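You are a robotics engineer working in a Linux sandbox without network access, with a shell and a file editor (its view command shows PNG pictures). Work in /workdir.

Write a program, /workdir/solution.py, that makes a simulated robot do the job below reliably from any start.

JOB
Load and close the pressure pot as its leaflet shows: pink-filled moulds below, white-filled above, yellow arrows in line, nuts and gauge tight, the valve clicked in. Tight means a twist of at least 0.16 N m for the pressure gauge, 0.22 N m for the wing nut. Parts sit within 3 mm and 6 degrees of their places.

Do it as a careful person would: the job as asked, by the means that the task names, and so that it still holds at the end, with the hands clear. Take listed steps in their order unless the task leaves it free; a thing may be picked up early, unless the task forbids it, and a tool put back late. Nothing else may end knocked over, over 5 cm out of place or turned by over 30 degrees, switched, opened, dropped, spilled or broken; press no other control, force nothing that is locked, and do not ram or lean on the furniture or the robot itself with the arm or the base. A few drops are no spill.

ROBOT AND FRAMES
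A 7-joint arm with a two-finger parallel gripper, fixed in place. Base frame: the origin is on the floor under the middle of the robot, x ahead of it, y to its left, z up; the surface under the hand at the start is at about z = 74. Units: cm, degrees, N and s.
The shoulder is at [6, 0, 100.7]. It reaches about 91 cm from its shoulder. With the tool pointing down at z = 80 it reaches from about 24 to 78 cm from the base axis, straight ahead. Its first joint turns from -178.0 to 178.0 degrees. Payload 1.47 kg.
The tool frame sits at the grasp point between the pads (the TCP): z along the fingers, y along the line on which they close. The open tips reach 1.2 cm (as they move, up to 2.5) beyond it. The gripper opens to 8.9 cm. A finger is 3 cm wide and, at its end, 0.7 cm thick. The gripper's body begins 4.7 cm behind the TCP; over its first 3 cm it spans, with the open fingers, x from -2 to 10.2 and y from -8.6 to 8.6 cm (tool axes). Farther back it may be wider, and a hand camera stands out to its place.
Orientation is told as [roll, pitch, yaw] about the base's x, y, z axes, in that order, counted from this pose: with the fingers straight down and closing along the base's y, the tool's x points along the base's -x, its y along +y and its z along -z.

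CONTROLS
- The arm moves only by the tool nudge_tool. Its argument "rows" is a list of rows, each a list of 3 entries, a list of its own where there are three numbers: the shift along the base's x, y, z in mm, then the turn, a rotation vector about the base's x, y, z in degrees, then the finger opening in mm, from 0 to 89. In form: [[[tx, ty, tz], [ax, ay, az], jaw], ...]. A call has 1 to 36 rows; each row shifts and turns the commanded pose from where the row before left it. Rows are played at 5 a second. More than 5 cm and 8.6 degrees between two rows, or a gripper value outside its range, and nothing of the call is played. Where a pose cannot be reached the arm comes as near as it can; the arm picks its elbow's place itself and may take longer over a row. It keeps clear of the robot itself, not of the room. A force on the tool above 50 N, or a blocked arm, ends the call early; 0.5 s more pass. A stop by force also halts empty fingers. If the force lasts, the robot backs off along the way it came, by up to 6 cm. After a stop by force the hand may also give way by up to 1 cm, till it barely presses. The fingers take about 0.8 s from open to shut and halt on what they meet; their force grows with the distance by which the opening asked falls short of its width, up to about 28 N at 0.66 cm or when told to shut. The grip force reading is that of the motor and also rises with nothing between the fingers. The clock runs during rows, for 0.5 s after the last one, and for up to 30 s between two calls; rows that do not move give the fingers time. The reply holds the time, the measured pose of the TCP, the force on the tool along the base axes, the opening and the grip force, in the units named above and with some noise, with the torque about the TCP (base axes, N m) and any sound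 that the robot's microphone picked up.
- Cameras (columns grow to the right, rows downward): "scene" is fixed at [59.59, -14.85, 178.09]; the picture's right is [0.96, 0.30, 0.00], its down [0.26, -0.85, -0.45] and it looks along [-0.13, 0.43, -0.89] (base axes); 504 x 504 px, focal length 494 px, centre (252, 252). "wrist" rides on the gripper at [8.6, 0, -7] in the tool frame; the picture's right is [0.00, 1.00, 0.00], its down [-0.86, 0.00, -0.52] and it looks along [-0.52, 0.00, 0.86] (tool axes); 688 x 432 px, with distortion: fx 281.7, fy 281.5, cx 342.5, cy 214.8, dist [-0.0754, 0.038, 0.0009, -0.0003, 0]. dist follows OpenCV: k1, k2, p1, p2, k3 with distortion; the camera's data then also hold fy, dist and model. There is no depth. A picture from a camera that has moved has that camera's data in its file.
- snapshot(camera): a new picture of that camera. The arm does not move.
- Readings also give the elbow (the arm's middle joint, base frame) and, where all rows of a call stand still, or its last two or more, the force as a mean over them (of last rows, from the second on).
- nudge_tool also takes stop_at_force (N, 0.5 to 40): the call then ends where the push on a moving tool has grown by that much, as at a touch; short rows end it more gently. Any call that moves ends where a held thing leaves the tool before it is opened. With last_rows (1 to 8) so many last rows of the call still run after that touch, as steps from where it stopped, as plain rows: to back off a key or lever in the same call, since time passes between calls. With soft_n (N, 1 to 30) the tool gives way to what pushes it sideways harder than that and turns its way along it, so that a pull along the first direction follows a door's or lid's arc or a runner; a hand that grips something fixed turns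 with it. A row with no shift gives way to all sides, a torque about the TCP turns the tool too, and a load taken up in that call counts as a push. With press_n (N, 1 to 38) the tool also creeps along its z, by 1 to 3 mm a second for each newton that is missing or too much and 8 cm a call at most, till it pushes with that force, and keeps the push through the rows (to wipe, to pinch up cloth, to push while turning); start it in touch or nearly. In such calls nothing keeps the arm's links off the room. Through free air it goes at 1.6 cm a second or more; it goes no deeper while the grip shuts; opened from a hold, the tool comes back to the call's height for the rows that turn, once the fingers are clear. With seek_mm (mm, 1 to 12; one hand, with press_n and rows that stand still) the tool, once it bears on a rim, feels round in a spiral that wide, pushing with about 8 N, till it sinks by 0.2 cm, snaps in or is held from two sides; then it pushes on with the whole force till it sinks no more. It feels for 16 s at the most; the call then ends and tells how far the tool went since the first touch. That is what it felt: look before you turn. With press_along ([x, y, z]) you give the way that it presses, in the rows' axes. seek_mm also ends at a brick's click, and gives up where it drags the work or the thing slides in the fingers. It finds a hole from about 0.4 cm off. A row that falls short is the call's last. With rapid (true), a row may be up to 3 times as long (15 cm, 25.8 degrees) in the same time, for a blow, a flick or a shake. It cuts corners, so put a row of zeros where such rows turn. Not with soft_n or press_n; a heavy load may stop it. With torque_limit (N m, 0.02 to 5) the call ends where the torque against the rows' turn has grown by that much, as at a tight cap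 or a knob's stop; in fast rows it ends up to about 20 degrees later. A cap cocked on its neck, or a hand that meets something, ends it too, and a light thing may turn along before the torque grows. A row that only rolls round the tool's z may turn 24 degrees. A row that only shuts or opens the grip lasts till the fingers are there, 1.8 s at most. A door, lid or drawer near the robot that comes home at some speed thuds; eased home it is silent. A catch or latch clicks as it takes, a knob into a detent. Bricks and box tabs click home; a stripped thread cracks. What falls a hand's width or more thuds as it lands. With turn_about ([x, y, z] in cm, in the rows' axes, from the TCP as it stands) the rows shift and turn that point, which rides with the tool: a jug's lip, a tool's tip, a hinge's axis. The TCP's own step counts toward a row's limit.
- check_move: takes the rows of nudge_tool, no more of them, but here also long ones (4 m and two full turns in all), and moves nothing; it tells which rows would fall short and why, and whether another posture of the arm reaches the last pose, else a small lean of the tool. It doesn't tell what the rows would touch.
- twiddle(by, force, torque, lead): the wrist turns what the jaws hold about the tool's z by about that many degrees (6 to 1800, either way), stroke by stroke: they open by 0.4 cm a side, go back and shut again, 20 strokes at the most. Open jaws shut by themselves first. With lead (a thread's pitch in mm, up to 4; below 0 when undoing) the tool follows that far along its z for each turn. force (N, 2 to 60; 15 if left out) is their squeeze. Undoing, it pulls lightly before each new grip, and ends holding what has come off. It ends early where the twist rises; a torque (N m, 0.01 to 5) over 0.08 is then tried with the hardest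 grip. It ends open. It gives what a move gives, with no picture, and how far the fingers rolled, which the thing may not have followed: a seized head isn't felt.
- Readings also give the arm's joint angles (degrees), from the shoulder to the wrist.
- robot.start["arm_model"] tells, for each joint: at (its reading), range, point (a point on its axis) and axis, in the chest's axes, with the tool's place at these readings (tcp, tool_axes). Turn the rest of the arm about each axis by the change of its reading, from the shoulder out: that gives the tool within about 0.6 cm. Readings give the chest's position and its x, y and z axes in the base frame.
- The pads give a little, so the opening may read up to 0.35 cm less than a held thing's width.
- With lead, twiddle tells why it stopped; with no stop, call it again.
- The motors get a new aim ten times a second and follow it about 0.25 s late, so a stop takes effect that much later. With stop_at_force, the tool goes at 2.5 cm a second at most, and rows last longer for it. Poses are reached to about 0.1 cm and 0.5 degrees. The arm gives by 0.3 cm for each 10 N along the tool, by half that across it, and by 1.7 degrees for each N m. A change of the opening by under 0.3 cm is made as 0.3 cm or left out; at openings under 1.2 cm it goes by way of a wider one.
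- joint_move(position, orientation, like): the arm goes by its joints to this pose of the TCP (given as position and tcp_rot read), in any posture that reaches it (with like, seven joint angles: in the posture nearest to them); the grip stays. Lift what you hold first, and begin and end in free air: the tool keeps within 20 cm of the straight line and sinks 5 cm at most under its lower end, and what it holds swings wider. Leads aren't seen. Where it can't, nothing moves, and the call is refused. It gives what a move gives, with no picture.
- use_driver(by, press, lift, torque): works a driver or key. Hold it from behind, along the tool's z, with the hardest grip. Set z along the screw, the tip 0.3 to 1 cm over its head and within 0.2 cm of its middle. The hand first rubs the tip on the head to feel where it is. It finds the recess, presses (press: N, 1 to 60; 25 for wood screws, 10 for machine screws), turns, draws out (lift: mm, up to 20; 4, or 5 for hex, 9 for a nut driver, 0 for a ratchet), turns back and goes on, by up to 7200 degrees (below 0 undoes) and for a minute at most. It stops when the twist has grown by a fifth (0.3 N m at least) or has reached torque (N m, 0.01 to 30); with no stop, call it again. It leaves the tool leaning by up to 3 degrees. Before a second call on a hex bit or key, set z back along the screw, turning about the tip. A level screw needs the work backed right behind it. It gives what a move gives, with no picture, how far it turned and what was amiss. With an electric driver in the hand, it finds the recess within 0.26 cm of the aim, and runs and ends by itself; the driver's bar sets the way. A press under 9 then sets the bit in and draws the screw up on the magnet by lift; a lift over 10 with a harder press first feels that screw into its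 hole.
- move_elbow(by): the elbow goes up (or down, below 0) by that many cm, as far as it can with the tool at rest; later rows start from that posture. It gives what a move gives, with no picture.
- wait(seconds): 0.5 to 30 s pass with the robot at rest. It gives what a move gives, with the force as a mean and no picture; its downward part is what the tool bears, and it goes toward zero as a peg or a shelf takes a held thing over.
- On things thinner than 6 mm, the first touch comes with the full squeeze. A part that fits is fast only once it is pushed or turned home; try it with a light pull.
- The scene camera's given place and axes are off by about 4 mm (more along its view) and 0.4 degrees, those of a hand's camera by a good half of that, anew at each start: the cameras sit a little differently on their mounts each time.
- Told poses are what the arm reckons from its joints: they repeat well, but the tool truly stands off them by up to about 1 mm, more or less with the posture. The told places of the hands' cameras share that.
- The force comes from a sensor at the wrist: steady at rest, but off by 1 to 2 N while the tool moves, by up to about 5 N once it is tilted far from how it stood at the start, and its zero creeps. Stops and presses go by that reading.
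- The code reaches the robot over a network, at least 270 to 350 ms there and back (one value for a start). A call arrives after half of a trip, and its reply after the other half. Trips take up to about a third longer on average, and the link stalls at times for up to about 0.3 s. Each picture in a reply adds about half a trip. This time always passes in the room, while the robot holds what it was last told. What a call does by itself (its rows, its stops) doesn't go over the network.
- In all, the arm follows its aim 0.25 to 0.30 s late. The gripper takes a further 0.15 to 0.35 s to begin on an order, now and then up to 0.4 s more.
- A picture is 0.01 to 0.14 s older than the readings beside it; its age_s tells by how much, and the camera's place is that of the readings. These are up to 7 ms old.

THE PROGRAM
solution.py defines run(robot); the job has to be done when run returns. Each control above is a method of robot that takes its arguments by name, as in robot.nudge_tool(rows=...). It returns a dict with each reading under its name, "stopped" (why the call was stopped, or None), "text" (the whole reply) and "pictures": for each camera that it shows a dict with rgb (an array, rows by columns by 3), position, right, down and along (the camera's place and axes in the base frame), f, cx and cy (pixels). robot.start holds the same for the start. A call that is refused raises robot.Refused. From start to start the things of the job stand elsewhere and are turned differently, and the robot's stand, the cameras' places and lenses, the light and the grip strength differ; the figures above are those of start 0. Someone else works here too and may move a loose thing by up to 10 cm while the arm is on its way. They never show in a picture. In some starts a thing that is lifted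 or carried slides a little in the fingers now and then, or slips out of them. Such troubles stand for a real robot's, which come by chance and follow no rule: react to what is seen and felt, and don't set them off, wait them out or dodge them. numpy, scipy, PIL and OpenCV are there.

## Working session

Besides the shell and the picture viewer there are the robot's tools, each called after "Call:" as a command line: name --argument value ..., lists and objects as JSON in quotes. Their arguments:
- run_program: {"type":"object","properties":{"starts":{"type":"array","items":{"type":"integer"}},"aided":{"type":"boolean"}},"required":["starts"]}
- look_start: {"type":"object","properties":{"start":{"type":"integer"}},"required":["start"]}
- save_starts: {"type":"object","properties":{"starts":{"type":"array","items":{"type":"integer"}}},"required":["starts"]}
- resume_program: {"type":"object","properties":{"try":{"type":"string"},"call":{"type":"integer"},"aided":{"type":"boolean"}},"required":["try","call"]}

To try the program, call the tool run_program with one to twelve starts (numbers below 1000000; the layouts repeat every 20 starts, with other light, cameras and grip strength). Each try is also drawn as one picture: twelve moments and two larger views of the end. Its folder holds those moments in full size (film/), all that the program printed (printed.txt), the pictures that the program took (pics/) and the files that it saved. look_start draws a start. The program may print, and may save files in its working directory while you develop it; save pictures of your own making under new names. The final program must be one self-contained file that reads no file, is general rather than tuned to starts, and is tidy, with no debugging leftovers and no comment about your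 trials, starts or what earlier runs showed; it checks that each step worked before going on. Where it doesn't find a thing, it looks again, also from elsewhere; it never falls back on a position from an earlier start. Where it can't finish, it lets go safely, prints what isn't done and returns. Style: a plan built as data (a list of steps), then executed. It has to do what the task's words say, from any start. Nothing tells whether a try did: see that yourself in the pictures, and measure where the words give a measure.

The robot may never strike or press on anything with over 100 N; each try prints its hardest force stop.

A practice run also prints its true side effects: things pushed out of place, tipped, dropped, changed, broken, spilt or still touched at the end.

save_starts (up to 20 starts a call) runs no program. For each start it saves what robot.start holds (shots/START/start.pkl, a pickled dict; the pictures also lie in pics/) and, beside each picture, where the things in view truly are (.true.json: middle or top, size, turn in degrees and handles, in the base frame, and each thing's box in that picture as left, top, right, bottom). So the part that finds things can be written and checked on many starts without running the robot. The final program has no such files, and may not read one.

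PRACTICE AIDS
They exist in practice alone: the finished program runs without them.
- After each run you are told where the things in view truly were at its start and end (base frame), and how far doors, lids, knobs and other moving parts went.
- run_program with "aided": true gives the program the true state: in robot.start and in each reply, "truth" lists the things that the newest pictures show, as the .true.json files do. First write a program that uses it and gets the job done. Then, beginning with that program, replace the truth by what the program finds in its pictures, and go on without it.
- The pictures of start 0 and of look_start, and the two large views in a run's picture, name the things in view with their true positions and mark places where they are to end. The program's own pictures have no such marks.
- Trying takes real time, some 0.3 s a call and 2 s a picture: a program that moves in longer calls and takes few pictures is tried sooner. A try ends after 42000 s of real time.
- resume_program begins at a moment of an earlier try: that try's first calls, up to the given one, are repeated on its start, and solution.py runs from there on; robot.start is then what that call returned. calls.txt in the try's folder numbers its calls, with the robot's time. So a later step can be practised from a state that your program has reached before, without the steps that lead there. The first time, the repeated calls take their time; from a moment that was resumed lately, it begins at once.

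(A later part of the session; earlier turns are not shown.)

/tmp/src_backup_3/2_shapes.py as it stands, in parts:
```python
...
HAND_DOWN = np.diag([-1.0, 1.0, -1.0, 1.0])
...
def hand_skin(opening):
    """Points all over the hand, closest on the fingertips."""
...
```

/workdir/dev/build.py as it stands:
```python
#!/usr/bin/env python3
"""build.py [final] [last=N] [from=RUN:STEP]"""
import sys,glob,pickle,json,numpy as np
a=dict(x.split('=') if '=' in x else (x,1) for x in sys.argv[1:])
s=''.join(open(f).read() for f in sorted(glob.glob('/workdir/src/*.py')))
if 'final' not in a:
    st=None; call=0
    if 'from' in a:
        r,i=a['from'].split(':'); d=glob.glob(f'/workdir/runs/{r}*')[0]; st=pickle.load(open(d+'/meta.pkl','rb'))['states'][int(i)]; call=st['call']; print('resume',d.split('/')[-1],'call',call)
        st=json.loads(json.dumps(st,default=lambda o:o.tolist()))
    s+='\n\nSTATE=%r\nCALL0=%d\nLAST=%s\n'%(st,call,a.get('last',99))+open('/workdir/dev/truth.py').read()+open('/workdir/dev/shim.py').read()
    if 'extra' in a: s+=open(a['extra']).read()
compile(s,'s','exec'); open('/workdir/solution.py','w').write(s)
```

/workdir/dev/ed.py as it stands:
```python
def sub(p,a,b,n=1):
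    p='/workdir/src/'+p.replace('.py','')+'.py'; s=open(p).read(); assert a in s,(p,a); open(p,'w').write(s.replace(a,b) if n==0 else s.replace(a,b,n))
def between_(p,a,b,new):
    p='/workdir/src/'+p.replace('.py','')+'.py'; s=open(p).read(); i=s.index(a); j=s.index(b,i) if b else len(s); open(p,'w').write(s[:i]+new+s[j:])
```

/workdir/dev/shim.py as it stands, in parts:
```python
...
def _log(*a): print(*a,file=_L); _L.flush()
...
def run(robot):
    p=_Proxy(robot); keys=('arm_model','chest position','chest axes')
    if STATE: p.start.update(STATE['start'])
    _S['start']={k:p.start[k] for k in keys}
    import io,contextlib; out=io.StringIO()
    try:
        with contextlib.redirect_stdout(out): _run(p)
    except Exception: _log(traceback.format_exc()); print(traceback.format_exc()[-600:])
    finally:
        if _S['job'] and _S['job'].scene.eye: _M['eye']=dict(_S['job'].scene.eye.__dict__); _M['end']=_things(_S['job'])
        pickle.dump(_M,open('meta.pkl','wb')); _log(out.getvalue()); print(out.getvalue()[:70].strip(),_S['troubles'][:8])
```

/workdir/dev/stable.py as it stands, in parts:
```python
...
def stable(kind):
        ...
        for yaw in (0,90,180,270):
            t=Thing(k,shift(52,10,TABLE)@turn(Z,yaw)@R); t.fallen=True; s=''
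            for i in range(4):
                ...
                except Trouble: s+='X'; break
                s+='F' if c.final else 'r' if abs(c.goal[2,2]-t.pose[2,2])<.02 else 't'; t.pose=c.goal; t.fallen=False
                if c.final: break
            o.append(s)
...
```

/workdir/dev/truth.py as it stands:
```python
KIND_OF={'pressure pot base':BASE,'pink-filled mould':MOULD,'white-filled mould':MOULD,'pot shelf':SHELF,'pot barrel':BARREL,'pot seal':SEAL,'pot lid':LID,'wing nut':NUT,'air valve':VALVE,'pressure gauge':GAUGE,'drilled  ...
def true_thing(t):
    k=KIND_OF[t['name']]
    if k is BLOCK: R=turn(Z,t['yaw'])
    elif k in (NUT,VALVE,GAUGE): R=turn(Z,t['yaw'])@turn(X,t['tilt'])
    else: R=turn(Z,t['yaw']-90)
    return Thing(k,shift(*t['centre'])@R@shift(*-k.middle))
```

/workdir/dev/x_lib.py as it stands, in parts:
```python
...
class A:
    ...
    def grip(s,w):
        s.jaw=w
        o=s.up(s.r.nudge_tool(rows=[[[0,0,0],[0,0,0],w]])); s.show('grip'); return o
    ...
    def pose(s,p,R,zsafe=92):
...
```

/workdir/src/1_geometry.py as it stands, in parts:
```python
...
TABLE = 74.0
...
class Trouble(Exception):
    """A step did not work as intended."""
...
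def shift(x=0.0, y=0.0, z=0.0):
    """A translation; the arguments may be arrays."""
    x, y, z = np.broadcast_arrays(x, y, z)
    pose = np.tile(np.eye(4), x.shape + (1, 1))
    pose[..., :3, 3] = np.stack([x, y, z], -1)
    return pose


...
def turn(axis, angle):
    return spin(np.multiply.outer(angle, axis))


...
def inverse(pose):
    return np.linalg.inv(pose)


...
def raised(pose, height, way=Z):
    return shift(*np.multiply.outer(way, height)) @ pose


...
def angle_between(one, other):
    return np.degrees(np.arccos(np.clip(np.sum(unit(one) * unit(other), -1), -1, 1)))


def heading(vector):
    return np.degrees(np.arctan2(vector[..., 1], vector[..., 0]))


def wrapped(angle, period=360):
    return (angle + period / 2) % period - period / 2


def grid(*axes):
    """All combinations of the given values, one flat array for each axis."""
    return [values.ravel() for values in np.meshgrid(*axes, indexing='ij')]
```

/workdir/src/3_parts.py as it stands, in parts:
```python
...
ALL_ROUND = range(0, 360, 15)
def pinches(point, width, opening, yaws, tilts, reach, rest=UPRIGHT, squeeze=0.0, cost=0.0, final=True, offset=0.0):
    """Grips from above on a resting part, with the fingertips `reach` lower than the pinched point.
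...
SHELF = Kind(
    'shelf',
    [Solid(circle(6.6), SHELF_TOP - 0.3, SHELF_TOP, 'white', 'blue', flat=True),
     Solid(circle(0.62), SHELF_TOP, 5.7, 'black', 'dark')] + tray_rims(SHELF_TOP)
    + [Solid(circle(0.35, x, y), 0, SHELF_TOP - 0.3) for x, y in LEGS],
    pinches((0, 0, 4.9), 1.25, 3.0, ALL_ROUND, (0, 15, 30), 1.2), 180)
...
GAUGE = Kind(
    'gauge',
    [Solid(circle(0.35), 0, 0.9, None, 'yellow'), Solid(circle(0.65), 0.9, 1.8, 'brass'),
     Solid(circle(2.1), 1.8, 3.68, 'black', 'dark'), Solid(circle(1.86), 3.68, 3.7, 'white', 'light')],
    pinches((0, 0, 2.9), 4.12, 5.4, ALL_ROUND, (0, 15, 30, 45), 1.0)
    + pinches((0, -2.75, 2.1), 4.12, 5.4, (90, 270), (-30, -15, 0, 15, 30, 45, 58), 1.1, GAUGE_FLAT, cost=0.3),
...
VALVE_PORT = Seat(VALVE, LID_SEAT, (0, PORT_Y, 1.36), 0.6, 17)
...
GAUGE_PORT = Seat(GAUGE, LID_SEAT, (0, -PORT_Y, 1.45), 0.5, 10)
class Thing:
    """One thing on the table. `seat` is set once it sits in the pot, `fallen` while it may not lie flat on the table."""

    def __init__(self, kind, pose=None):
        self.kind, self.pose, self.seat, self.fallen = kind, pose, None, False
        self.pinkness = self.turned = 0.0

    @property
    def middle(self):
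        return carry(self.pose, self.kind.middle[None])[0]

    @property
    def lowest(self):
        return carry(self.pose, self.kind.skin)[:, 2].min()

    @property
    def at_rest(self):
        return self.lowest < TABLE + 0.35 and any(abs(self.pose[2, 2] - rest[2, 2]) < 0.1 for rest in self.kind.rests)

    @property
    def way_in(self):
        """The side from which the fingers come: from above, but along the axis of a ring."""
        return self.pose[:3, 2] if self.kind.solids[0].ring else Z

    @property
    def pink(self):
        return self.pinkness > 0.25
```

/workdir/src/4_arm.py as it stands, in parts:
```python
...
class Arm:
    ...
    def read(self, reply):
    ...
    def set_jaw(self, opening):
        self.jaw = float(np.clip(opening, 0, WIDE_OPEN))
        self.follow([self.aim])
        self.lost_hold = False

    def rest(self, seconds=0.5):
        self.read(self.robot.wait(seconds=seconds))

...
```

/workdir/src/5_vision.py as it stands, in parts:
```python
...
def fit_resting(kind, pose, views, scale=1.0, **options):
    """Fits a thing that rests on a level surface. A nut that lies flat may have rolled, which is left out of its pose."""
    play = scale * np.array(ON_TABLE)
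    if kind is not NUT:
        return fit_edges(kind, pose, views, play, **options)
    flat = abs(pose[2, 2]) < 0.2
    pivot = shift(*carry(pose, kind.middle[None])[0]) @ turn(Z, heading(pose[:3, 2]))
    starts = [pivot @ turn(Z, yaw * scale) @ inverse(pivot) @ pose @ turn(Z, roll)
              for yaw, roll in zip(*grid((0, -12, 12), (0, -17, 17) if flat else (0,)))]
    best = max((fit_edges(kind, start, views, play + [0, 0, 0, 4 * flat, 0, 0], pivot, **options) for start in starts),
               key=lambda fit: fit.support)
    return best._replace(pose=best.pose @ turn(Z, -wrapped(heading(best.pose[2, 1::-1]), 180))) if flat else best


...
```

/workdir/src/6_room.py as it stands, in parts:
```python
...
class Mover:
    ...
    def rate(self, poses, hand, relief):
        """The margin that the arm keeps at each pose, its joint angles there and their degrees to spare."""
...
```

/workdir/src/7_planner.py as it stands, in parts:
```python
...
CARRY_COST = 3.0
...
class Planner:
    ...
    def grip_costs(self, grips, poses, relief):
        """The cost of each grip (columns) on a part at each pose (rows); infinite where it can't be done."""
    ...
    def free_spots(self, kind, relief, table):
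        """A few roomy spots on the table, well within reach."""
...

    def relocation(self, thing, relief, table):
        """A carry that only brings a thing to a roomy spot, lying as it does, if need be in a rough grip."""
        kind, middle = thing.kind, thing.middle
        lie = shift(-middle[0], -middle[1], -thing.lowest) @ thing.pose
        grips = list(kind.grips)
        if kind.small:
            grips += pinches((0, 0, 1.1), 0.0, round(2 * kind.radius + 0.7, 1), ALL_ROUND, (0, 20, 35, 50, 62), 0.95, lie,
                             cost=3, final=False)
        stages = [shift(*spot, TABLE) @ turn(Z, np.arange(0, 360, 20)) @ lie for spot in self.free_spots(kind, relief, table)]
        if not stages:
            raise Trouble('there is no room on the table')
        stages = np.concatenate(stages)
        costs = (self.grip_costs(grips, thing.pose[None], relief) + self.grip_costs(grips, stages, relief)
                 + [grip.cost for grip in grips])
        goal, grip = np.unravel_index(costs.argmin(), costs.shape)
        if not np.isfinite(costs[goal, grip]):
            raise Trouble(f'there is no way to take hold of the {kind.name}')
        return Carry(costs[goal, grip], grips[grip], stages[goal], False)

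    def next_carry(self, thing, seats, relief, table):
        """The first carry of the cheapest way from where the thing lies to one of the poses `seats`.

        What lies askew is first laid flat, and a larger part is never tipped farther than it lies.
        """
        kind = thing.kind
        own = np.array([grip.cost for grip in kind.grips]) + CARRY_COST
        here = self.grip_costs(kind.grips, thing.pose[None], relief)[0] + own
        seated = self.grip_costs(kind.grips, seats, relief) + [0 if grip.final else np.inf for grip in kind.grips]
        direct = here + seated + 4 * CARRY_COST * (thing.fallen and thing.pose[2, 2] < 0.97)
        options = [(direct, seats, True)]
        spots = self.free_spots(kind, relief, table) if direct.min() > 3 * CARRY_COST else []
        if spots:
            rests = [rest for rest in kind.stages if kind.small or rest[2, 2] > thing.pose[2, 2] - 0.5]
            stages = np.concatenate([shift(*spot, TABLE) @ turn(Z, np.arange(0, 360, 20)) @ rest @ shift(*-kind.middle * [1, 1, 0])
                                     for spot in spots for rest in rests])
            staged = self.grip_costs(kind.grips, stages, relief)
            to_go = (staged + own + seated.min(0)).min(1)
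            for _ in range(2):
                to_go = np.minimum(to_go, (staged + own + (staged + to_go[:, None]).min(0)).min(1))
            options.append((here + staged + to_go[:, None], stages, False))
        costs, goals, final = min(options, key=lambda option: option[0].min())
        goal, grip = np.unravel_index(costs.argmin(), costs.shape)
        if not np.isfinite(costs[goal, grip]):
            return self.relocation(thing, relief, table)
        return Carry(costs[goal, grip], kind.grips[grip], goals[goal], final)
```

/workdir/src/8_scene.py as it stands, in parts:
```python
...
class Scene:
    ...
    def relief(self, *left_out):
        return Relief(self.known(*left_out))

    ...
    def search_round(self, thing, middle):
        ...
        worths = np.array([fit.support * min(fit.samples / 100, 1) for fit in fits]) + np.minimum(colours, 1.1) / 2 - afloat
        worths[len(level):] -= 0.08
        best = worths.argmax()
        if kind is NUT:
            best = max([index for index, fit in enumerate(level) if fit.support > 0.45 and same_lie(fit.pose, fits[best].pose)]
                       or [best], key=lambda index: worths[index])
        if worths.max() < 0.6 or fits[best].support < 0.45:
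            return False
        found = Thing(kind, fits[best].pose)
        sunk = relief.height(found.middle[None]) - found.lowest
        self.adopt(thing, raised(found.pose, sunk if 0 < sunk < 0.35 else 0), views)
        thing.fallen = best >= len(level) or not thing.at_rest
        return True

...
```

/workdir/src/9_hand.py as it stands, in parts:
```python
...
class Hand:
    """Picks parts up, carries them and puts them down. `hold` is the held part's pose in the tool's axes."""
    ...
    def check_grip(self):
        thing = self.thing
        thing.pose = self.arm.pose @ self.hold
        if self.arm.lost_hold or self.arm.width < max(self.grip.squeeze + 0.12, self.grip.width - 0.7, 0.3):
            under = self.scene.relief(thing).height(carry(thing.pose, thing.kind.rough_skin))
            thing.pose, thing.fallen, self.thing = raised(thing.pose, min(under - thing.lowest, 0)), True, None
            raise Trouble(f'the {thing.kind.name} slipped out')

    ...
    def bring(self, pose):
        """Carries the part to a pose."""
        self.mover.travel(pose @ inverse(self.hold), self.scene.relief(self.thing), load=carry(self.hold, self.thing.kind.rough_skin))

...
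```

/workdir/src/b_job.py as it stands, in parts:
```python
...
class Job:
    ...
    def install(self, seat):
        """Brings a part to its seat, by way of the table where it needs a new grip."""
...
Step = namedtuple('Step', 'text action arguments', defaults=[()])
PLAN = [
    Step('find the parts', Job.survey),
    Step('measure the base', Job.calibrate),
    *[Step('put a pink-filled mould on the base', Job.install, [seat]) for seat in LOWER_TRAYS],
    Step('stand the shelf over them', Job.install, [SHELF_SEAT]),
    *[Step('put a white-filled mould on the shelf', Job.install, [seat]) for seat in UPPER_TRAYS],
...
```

```bash
cd /workdir && python3 - <<'E'
exec(open('dev/ed.py').read())
sub('1_geometry','''def grid(*axes):''','''def unrolled(pose, period=360):
    """The pose turned about its own z till its x axis is level."""
    return pose @ turn(Z, -wrapped(heading(pose[2, 1::-1]), period))


def grid(*axes):''')
sub('5_vision',"best._replace(pose=best.pose @ turn(Z, -wrapped(heading(best.pose[2, 1::-1]), 180))) if flat else best","best._replace(pose=unrolled(best.pose, 180)) if flat else best")
sub('8_scene',"found = Thing(kind, fits[best].pose)","found = Thing(kind, fits[best].pose if kind.period else unrolled(fits[best].pose))")
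sub('3_parts','''    @property
    def at_rest(self):
        return self.lowest < TABLE + 0.35 and any(abs(self.pose[2, 2] - rest[2, 2]) < 0.1 for rest in self.kind.rests)
''','''    @property
    def askew(self):
        return all(abs(self.pose[2, 2] - rest[2, 2]) > 0.1 for rest in self.kind.rests)

    @property
    def at_rest(self):
        return self.lowest < TABLE + 0.35 and not self.askew
''')
between_('7_planner','    def relocation(self','        goal, grip = np.unravel_index(costs.argmin(), costs.shape)','''    def stages(self, thing, lies, relief, table):
        """Poses at roomy spots for a thing that lies in one of the given ways, turned any way."""
        return np.array([shift(*spot, TABLE) @ turn(Z, yaw) @ lie for spot in self.free_spots(thing.kind, relief, table)
                         for lie in lies for yaw in range(0, 360, 20)]).reshape(-1, 4, 4)

    def relocation(self, thing, relief, table):
        """A carry that only brings a thing to a roomy spot, if need be in a rough grip.

        A small thing that stands in an odd way is tipped over there, if the hand can do so.
        """
        kind, middle = thing.kind, thing.middle
        lie = shift(-middle[0], -middle[1], -thing.lowest) @ thing.pose
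        grips, lies = list(kind.grips), [lie]
        if kind.small:
            grips += pinches((0, 0, 1.1), 0.0, round(2 * kind.radius + 0.7, 1), ALL_ROUND, (-20, 0, 20, 35, 50, 62), 0.95, lie,
                             cost=3, final=False)
        if kind.small and thing.askew:
            tipped = [turn(axis, 75 if kind is GAUGE else 55) @ lie for axis in (X, Y, -X, -Y)]
            lies += [raised(pose, 0.6 - Thing(kind, pose).lowest) for pose in tipped]
        stages = self.stages(thing, lies, relief, table)
        if not len(stages):
            raise Trouble('there is no room on the table')
        unchanged = np.isclose(stages[:, 2, 2], lie[2, 2])
        costs = (self.grip_costs(grips, thing.pose[None], relief) + self.grip_costs(grips, stages, relief)
                 + [grip.cost for grip in grips] + 10 * unchanged[:, None])
''')
between_('7_planner','        spots = self.free_spots(kind, relief, table) if direct','            staged = self.grip_costs','''        rests = [rest @ shift(*-kind.middle * [1, 1, 0]) for rest in kind.stages
                 if kind.small or rest[2, 2] > thing.pose[2, 2] - 0.5]
        stages = self.stages(thing, rests, relief, table) if direct.min() > 3 * CARRY_COST else []
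        if len(stages):
''')
s=open('dev/stable.py').read()
s=s.replace("t=Thing(k,shift(52,10,TABLE)@turn(Z,yaw)@R);","t=Thing(k,shift(52,10,TABLE)@turn(Z,yaw)@R); t.pose=t.pose if k.period else unrolled(t.pose);")
s=s.replace("t.pose=c.goal; t.fallen=False\n","g=c.grip; s+='(%.0f>%.0f:%.0f)'%(angle_between((t.pose@g.pose)[:3,2],-Z),angle_between((c.goal@g.pose)[:3,2],-Z),angle_between(c.goal[:3,2],Z)) if not g.width else ''; t.pose=c.goal; t.fallen=False\n                if not g.width: break\n")
open('dev/stable.py','w').write(s)
E
sed -n '/def next_carry/,$p' src/7_planner.py; (echo "KS=['wing nut','valve','gauge','mould']"; cat dev/stable.py) | timeout 570 dev/v
```

```text
    def next_carry(self, thing, seats, relief, table):
        """The first carry of the cheapest way from where the thing lies to one of the poses `seats`.

        What lies askew is first laid flat, and a larger part is never tipped farther than it lies.
        """
        kind = thing.kind
        own = np.array([grip.cost for grip in kind.grips]) + CARRY_COST
        here = self.grip_costs(kind.grips, thing.pose[None], relief)[0] + own
        seated = self.grip_costs(kind.grips, seats, relief) + [0 if grip.final else np.inf for grip in kind.grips]
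        direct = here + seated + 4 * CARRY_COST * (thing.fallen and thing.pose[2, 2] < 0.97)
        options = [(direct, seats, True)]
        rests = [rest @ shift(*-kind.middle * [1, 1, 0]) for rest in kind.stages
                 if kind.small or rest[2, 2] > thing.pose[2, 2] - 0.5]
        stages = self.stages(thing, rests, relief, table) if direct.min() > 3 * CARRY_COST else []
        if len(stages):
            staged = self.grip_costs(kind.grips, stages, relief)
            to_go = (staged + own + seated.min(0)).min(1)
            for _ in range(2):
                to_go = np.minimum(to_go, (staged + own + (staged + to_go[:, None]).min(0)).min(1))
            options.append((here + staged + to_go[:, None], stages, False))
        costs, goals, final = min(options, key=lambda option: option[0].min())
        goal, grip = np.unravel_index(costs.argmin(), costs.shape)
        if not np.isfinite(costs[goal, grip]):
            return self.relocation(thing, relief, table)
        return Carry(costs[goal, grip], kind.grips[grip], goals[goal], final)


mould tilt 0 x0.0 share 37% ['F', 'F', 'F', 'F']
mould tilt 90 x1.0 share 25% ['tF', 'tF', 'tF', 'tF']
mould tilt 90 x0.0 share 2% ['tF', 'tF', 'tF', 'tF']
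mould tilt 180 x0.0 share 35% ['rttF', 'ttF', 'rttF', 'ttF']
wing nut tilt 0 x0.0 share 17% ['F', 'F', 'F', 'F']
wing nut tilt 42 x0.6 share 2% ['t(20>35:94)', 't(0>55:94)', 't(35>23:94)', 't(0>55:94)']
wing nut tilt 90 x0.3 share 52% ['r(0>0:90)', 'r(0>0:90)', 'r(0>0:90)', 'r(0>0:90)']
wing nut tilt 122 x0.0 share 24% ['ttF', 'ttF', 'ttF', 'ttF']
wing nut tilt 180 x0.0 share 4% ['t(20>36:125)', 't(20>36:125)', 't(20>36:125)', 't(20>36:125)']
valve tilt 90 x0.0 share 88% ['rF', 'rF', 'rF', 'rF']
valve tilt 180 x0.0 share 11% ['t(20>35:125)', 't(20>35:125)', 't(20>35:125)', 't(20>35:125)']
gauge tilt 46 x0.0 share 32% ['tF', 'tF', 'tF', 'tF']
gauge tilt 90 x0.0 share 40% ['rF', 'rF', 'rF', 'rF']
gauge tilt 180 x0.0 share 28% ['t(20>55:105)', 't(20>55:105)', 't(20>55:105)', 't(20>55:105)']
```

```bash
cd /workdir && cat > dev/x_tumble.py <<'E'

class _Dropped(Exception): pass
_ch=np.random.default_rng(5)
def _fit2(s,pose,seat):
    th=s.thing; sc=s.scene; rel=sc.relief(th); spot=s.planner.free_spots(SHELF,rel,sc.table)[0]
    for _ in range(300):
        tool=shift(*spot,TABLE+_ch.uniform(8,12))@turn(Z,_ch.uniform(0,360))@turn(Y,_ch.uniform(-50,70))@HAND_DOWN
        if s.mover.rate(tool[None],hand_skin(8.9),rel)[0][0]>=.7 and (tool@s.hold)[2,2]<(0.5 if _<200 else 2): break
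    s.bring(tool@inverse(inverse(s.hold))); s.arm.set_jaw(min(s.grip.opening+1.5,8.9)); s.arm.lost_hold=True
    try: s.check_grip()
    except Trouble: pass
    raise _Dropped
Hand.fit_in=_fit2
def _tumble(job,seat):
    n=_S['n']
    try: job.install(seat)
    except _Dropped: _S['troubles'].append('%s ok %d'%(seat.kind.name[:2],_S['n']-n)); _log('X DROPPED')
PLAN[2:]=[Step('tumble',_tumble,[s]) for s in [GAUGE_PORT]*5+[VALVE_PORT]*5]
ATTEMPTS=3
E
sed -i "s/_S\['troubles'\]\[:8\]/_S['troubles'][:14]/" dev/shim.py; python3 dev/build.py extra=dev/x_tumble.py; df -h /workdir | tail -1
```

```text
/dev/vda        252G  5.5G   76G   7% /
```

Call:
run_program --starts '[8,9,10,11]' --aided true

```text
start 8: the program ran to its end; ended at 413 s after 184 calls; force stops 0; side effects: none; picture: runs/032_start8/film.png
truly, at the start (base frame, cm): pressure pot base middle [48.5, 47.0, 79.4], turned -128.0 degrees; pot shelf middle [19.5, 43.2, 76.9], turned 154.0 degrees; pink-filled mould middle [26.9, 28.9, 74.8], turned -44.0 degrees; pink-filled mould middle [46.0, 26.4, 74.8], turned 131.0 degrees; white-filled mould middle [37.0, 17.5, 74.8], turned 116.0 degrees; white-filled mould middle [38.0, 36.2, 74.8], turned -31.0 degrees; pot barrel middle [34.5, 63.6, 77.7], turned 134.0 degrees; pot seal middle [11.4, 70.9, 74.5], turned -106.0 degrees; pot lid middle [56.8, 9.1, 75.4], turned -35.0 degrees; pressure gauge middle [63.1, 34.8, 75.8], turned -27.0 degrees; air valve middle [75.7, 33.4, 75.1], turned -156.0 degrees; wing nut middle [70.0, 0.5, 74.8], turned -151.0 degrees; wing nut middle [70.8, 13.9, 74.8], turned 20.0 degrees; wing nut middle [79.1, 10.0, 74.8], turned -96.0 degrees; wing nut middle [68.4, -6.3, 74.8], turned 128.0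 degrees
truly, at the end (base frame, cm): pressure pot base middle [48.5, 47.0, 79.4], turned -128.0 degrees; pot shelf middle [19.5, 43.2, 76.9], turned 154.0 degrees; pink-filled mould middle [26.9, 28.9, 74.8], turned -44.0 degrees; pink-filled mould middle [46.0, 26.4, 74.8], turned 131.0 degrees; white-filled mould middle [37.0, 17.5, 74.8], turned 116.0 degrees; white-filled mould middle [38.0, 36.2, 74.8], turned -31.0 degrees; pot barrel middle [34.5, 63.6, 77.7], turned 134.0 degrees; pot seal middle [11.4, 70.9, 74.5], turned -106.0 degrees; pot lid middle [56.8, 9.1, 75.4], turned -35.0 degrees; pressure gauge middle [63.6, 35.8, 75.8], turned -168.0 degrees; air valve middle [75.7, 33.4, 75.1], turned -156.0 degrees; wing nut middle [70.0, 0.5, 74.8], turned -151.0 degrees; wing nut middle [70.8, 13.9, 74.8], turned 20.0 degrees; wing nut middle [79.1, 10.0, 74.8], turned -96.0 degrees; wing nut middle [68.4, -6.3, 74.8], turned 128.0 degrees; pressure pot leaflet middle [62.1, 65.7, 87.3], turned -49.0 degrees
Stopped: there is no way to take hold of the gauge. Not done: tumble; ['2:the gauge slipped out', 'ga ok 17', '3:the gauge slipped out', 'ga ok 46', '4:the gauge slipped out', 'ga ok 42', '5:the gauge slipped out', '5:there is no way to take hold of the gauge', '5:there is no way to take hold of the gauge']

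start 9: the program ran to its end; ended at 805 s after 372 calls; force stops 0; side effects: pot valve is still touched; picture: runs/032_start9/film.png
truly, at the start (base frame, cm): pressure pot base middle [46.3, 39.2, 79.4], turned -45.0 degrees; pot shelf middle [21.1, 44.1, 76.9], turned -45.0 degrees; pink-filled mould middle [27.8, 28.2, 74.8], turned 145.0 degrees; pink-filled mould middle [40.7, 25.2, 74.8], turned -49.0 degrees; white-filled mould middle [33.2, 19.8, 74.8], turned 47.0 degrees; white-filled mould middle [33.6, 32.4, 74.8], turned -42.0 degrees; pot barrel middle [34.7, 55.2, 77.7], turned 50.0 degrees; pot seal middle [5.8, 65.4, 74.5], turned -26.0 degrees; pot lid middle [50.5, 11.1, 75.4], turned -45.0 degrees; pressure gauge middle [66.0, 32.0, 75.8], turned 135.0 degrees; air valve middle [49.9, 52.3, 75.1], turned 171.0 degrees; wing nut middle [68.7, 16.3, 74.8], turned -24.0 degrees; wing nut middle [78.5, 12.9, 74.8], turned -77.0 degrees; wing nut middle [62.7, -3.7, 74.8], turned 61.0 degrees; wing nut middle [84.7, 30.3, 74.8], turned -8.0 degrees
truly, at the end (base frame, cm): pressure pot base middle [46.3, 39.2, 79.4], turned -45.0 degrees; pot shelf middle [21.1, 44.1, 76.9], turned -45.0 degrees; pink-filled mould middle [27.8, 28.2, 74.8], turned 145.0 degrees; pink-filled mould middle [40.7, 25.2, 74.8], turned -49.0 degrees; white-filled mould middle [33.2, 19.8, 74.8], turned 47.0 degrees; white-filled mould middle [33.6, 32.4, 74.8], turned -42.0 degrees; pot barrel middle [34.7, 55.2, 77.7], turned 50.0 degrees; pot seal middle [5.8, 65.4, 74.5], turned -26.0 degrees; pot lid middle [50.5, 11.1, 75.4], turned -45.0 degrees; pressure gauge middle [74.0, 23.4, 75.8], turned -30.0 degrees; air valve middle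 [14.3, 55.2, 77.1], turned -71.0 degrees; wing nut middle [68.7, 16.3, 74.8], turned -24.0 degrees; wing nut middle [78.5, 12.9, 74.8], turned -77.0 degrees; wing nut middle [62.7, -3.7, 74.8], turned 61.0 degrees; wing nut middle [84.7, 30.3, 74.8], turned -8.0 degrees
p.action, job, *step.arguments)
  File "solution.py", line 2018, in attempt
    action(*arguments)
    ~~~~~~^^^^^^^^^^^^
  File "solution.py", line 2173, in _tumble
    try: job.install(seat)
         ~~~~~~~~~~~^^^^^^
  File "solution.py", line 1900, in install
    hand.fit_in(move.goal, seat)
    ~~~~~~~~~~~^^^^^^^^^^^^^^^^^
  File "solution.py", line 2162, in _fit2
    th=s.thing; sc=s.scene; rel=sc.relief(th); spot=s.planner.free_spots(SHELF,rel,sc.table)[0]
                                                    ~~~~~~~~~~~~~~~~~~~~~~~~~~~~~~~~~~~~~~~~^^^
IndexError: list index out of range

 ['2:the gauge slipped out', 'ga ok 17', '3:the gauge slipped out', 'ga ok 70', '4:the gauge slipped out', 'ga ok 70', '5:the gauge slipped out', 'ga ok 69', '6:the gauge slipped out', 'ga ok 70']

start 10: the program ran to its end; ended at 697 s after 321 calls; force stops 0; side effects: pot valve is still touched; picture: runs/032_start10/film.png
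truly, at the start (base frame, cm): pressure pot base middle [42.5, 45.5, 79.4], turned -45.0 degrees; pot shelf middle [16.1, 44.1, 76.9], turned -56.0 degrees; pink-filled mould middle [23.8, 32.2, 74.8], turned -33.0 degrees; pink-filled mould middle [36.7, 30.5, 74.8], turned -64.0 degrees; white-filled mould middle [35.3, 20.7, 74.8], turned -46.0 degrees; white-filled mould middle [28.7, 37.2, 74.8], turned -40.0 degrees; pot barrel middle [29.7, 58.7, 77.7], turned 45.0 degrees; pot seal middle [2.9, 63.7, 74.5], turned -106.0 degrees; pot lid middle [52.4, 13.9, 75.4], turned 148.0 degrees; pressure gauge middle [65.5, 20.8, 75.8], turned 159.0 degrees; air valve middle [53.4, 37.6, 75.1], turned -62.0 degrees; wing nut middle [74.1, 4.8, 74.8], turned 118.0 degrees; wing nut middle [68.3, 33.7, 74.8], turned 39.0 degrees; wing nut middle [77.4, 13.1, 74.8], turned 43.0 degrees; wing nut middle [59.9, 41.2, 74.8], turned -76.0 degrees; drilled block middle [57.6, 29.3, 74.9], turned -45.0 degrees
truly, at the end (base frame, cm): pressure pot base middle [42.5, 45.5, 79.4], turned -45.0 degrees; pot shelf middle [16.1, 44.1, 76.9], turned -56.0 degrees; pink-filled mould middle [36.7, 30.5, 74.8], turned -64.0 degrees; white-filled mould middle [28.7, 37.2, 74.8], turned -40.0 degrees; pot barrel middle [29.7, 58.7, 77.7], turned 45.0 degrees; pot seal middle [2.9, 63.7, 74.5], turned -106.0 degrees; pot lid middle [52.4, 13.9, 75.4], turned 148.0 degrees; pressure gauge middle [71.9, 21.7, 76.1], turned 93.0 degrees; air valve middle [1.8, 62.1, 77.0], turned -5.0 degrees; wing nut middle [68.3, 33.7, 74.8], turned 39.0 degrees; wing nut middle [77.4, 13.1, 74.8], turned 43.0 degrees; wing nut middle [59.9, 41.2, 74.8], turned -76.0 degrees
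p.action, job, *step.arguments)
  File "solution.py", line 2018, in attempt
    action(*arguments)
    ~~~~~~^^^^^^^^^^^^
  File "solution.py", line 2173, in _tumble
    try: job.install(seat)
         ~~~~~~~~~~~^^^^^^
  File "solution.py", line 1900, in install
    hand.fit_in(move.goal, seat)
    ~~~~~~~~~~~^^^^^^^^^^^^^^^^^
  File "solution.py", line 2162, in _fit2
    th=s.thing; sc=s.scene; rel=sc.relief(th); spot=s.planner.free_spots(SHELF,rel,sc.table)[0]
                                                    ~~~~~~~~~~~~~~~~~~~~~~~~~~~~~~~~~~~~~~~~^^^
IndexError: list index out of range

 ['2:the gauge slipped out', 'ga ok 17', '3:the gauge slipped out', 'ga ok 46', '4:the gauge slipped out', 'ga ok 44', '5:the gauge slipped out', 'ga ok 72', '6:the gauge slipped out', 'ga ok 69']

start 11: the program ran to its end; ended at 1216 s after 576 calls; force stops 0; side effects: none; picture: runs/032_start11/film.png
truly, at the start (base frame, cm): pressure pot base middle [44.6, 44.1, 79.4], turned 22.0 degrees; pot shelf middle [14.4, 46.5, 76.9], turned -54.0 degrees; pink-filled mould middle [22.5, 30.2, 74.8], turned 140.0 degrees; pink-filled mould middle [36.5, 27.4, 74.8], turned -47.0 degrees; white-filled mould middle [33.0, 21.0, 74.8], turned -39.0 degrees; white-filled mould middle [27.8, 34.8, 74.8], turned -40.0 degrees; pot barrel middle [30.9, 60.9, 77.7], turned 45.0 degrees; pot seal middle [16.7, 78.5, 74.5], turned -160.0 degrees; pot lid middle [50.4, 14.8, 75.4], turned -43.0 degrees; pressure gauge middle [82.3, 31.3, 75.8], turned 38.0 degrees; air valve middle [60.6, 37.3, 75.1], turned 17.0 degrees; wing nut middle [62.1, -3.9, 74.8], turned 72.0 degrees; wing nut middle [71.8, 8.1, 74.8], turned -140.0 degrees; wing nut middle [70.6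, 32.3, 74.8], turned -2.0 degrees; wing nut middle [66.4, 15.6, 74.8], turned 30.0 degrees; drilled block middle [57.6, 29.3, 74.9], turned -45.0 degrees
truly, at the end (base frame, cm): pressure pot base middle [44.6, 44.1, 79.4], turned 22.0 degrees; pot shelf middle [14.4, 46.5, 76.9], turned -54.0 degrees; pink-filled mould middle [22.5, 30.2, 74.8], turned 140.0 degrees; pink-filled mould middle [36.5, 27.4, 74.8], turned -47.0 degrees; white-filled mould middle [33.0, 21.0, 74.8], turned -39.0 degrees; white-filled mould middle [27.8, 34.8, 74.8], turned -40.0 degrees; pot barrel middle [30.9, 60.9, 77.7], turned 45.0 degrees; pot seal middle [16.7, 78.5, 74.5], turned -160.0 degrees; pot lid middle [50.4, 14.8, 75.4], turned -43.0 degrees; pressure gauge middle [71.8, 23.6, 75.8], turned 141.0 degrees; air valve middle [16.7, 58.9, 75.1], turned -140.0 degrees; wing nut middle [62.1, -3.9, 74.8], turned 72.0 degrees; wing nut middle [70.6, 32.3, 74.8], turned -2.0 degrees
The pressure pot is loaded and closed. ['2:the gauge slipped out', 'ga ok 17', '3:the gauge slipped out', 'ga ok 44', '4:the gauge slipped out', 'ga ok 70', '5:stopped in row 6: the held thing left the tool; the commande', '5:the gauge slipped out', '5:the gauge slipped out', 'ga ok 67', '6:the gauge slipped out', 'ga ok 43', '7:the valve slipped out', 'va ok 21']
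```

```bash
cd /workdir && ls runs | tail -20 && wc -l src/*.py && cat dev/x_tumble.py && cat dev/lg
```

```text
028_start323
028_start345
028_start366
029_start132
029_start238
029_start259
029_start323
030_start345
031_start400
031_start421
031_start442
031_start463
031_start484
031_start505
031_start526
031_start547
032_start10
032_start11
032_start8
032_start9
   121 src/1_geometry.py
   140 src/2_shapes.py
   198 src/3_parts.py
   150 src/4_arm.py
   398 src/5_vision.py
   160 src/6_room.py
   115 src/7_planner.py
   231 src/8_scene.py
   174 src/9_hand.py
   151 src/a_fasten.py
   203 src/b_job.py
  2041 total

class _Dropped(Exception): pass
_ch=np.random.default_rng(5)
def _fit2(s,pose,seat):
    th=s.thing; sc=s.scene; rel=sc.relief(th); spot=s.planner.free_spots(SHELF,rel,sc.table)[0]
    for _ in range(300):
        tool=shift(*spot,TABLE+_ch.uniform(8,12))@turn(Z,_ch.uniform(0,360))@turn(Y,_ch.uniform(-50,70))@HAND_DOWN
        if s.mover.rate(tool[None],hand_skin(8.9),rel)[0][0]>=.7 and (tool@s.hold)[2,2]<(0.5 if _<200 else 2): break
    s.bring(tool@inverse(inverse(s.hold))); s.arm.set_jaw(min(s.grip.opening+1.5,8.9)); s.arm.lost_hold=True
    try: s.check_grip()
    except Trouble: pass
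    raise _Dropped
Hand.fit_in=_fit2
def _tumble(job,seat):
    n=_S['n']
    try: job.install(seat)
    except _Dropped: _S['troubles'].append('%s ok %d'%(seat.kind.name[:2],_S['n']-n)); _log('X DROPPED')
PLAN[2:]=[Step('tumble',_tumble,[s]) for s in [GAUGE_PORT]*5+[VALVE_PORT]*5]
ATTEMPTS=3
#!/bin/bash
# lg RUN FROM TO [calls]: log of steps FROM..TO
f=$(ls -d /workdir/runs/$1* | head -1)/log.txt
awk -v a=$2 -v b=$3 '/^STEP/{s=$2} s>=a&&s<=b' $f | ( [ -n "$4" ] && cat || grep -v "^   c" ) | grep -v "^ > \(locate\|next_carry\|stroke\|fork\|clamp\|sight_nut\|inspect\|confirm\|lower\|let_go\|pick\|search_table\|relocation\|held_fast\|search_round\)" | sed -E "s/'stop_at_force': /sf/; s/'torque_limit': /tl/; s/stopped in row ([0-9]+): the force on the tool changed.*/STOPF\1/; s/stopped in row ([0-9]+): the torque.*/STOPT\1/; s/-0\.0+([ )])/0\1/g; s/([ (])0\.0+([ )])/\10\2/g; s/([ (])0\.0+([ )])/\10\2/g; s/wing nut/nut/; s/([ (-])0\./\1./g" | cut -c1-190
```

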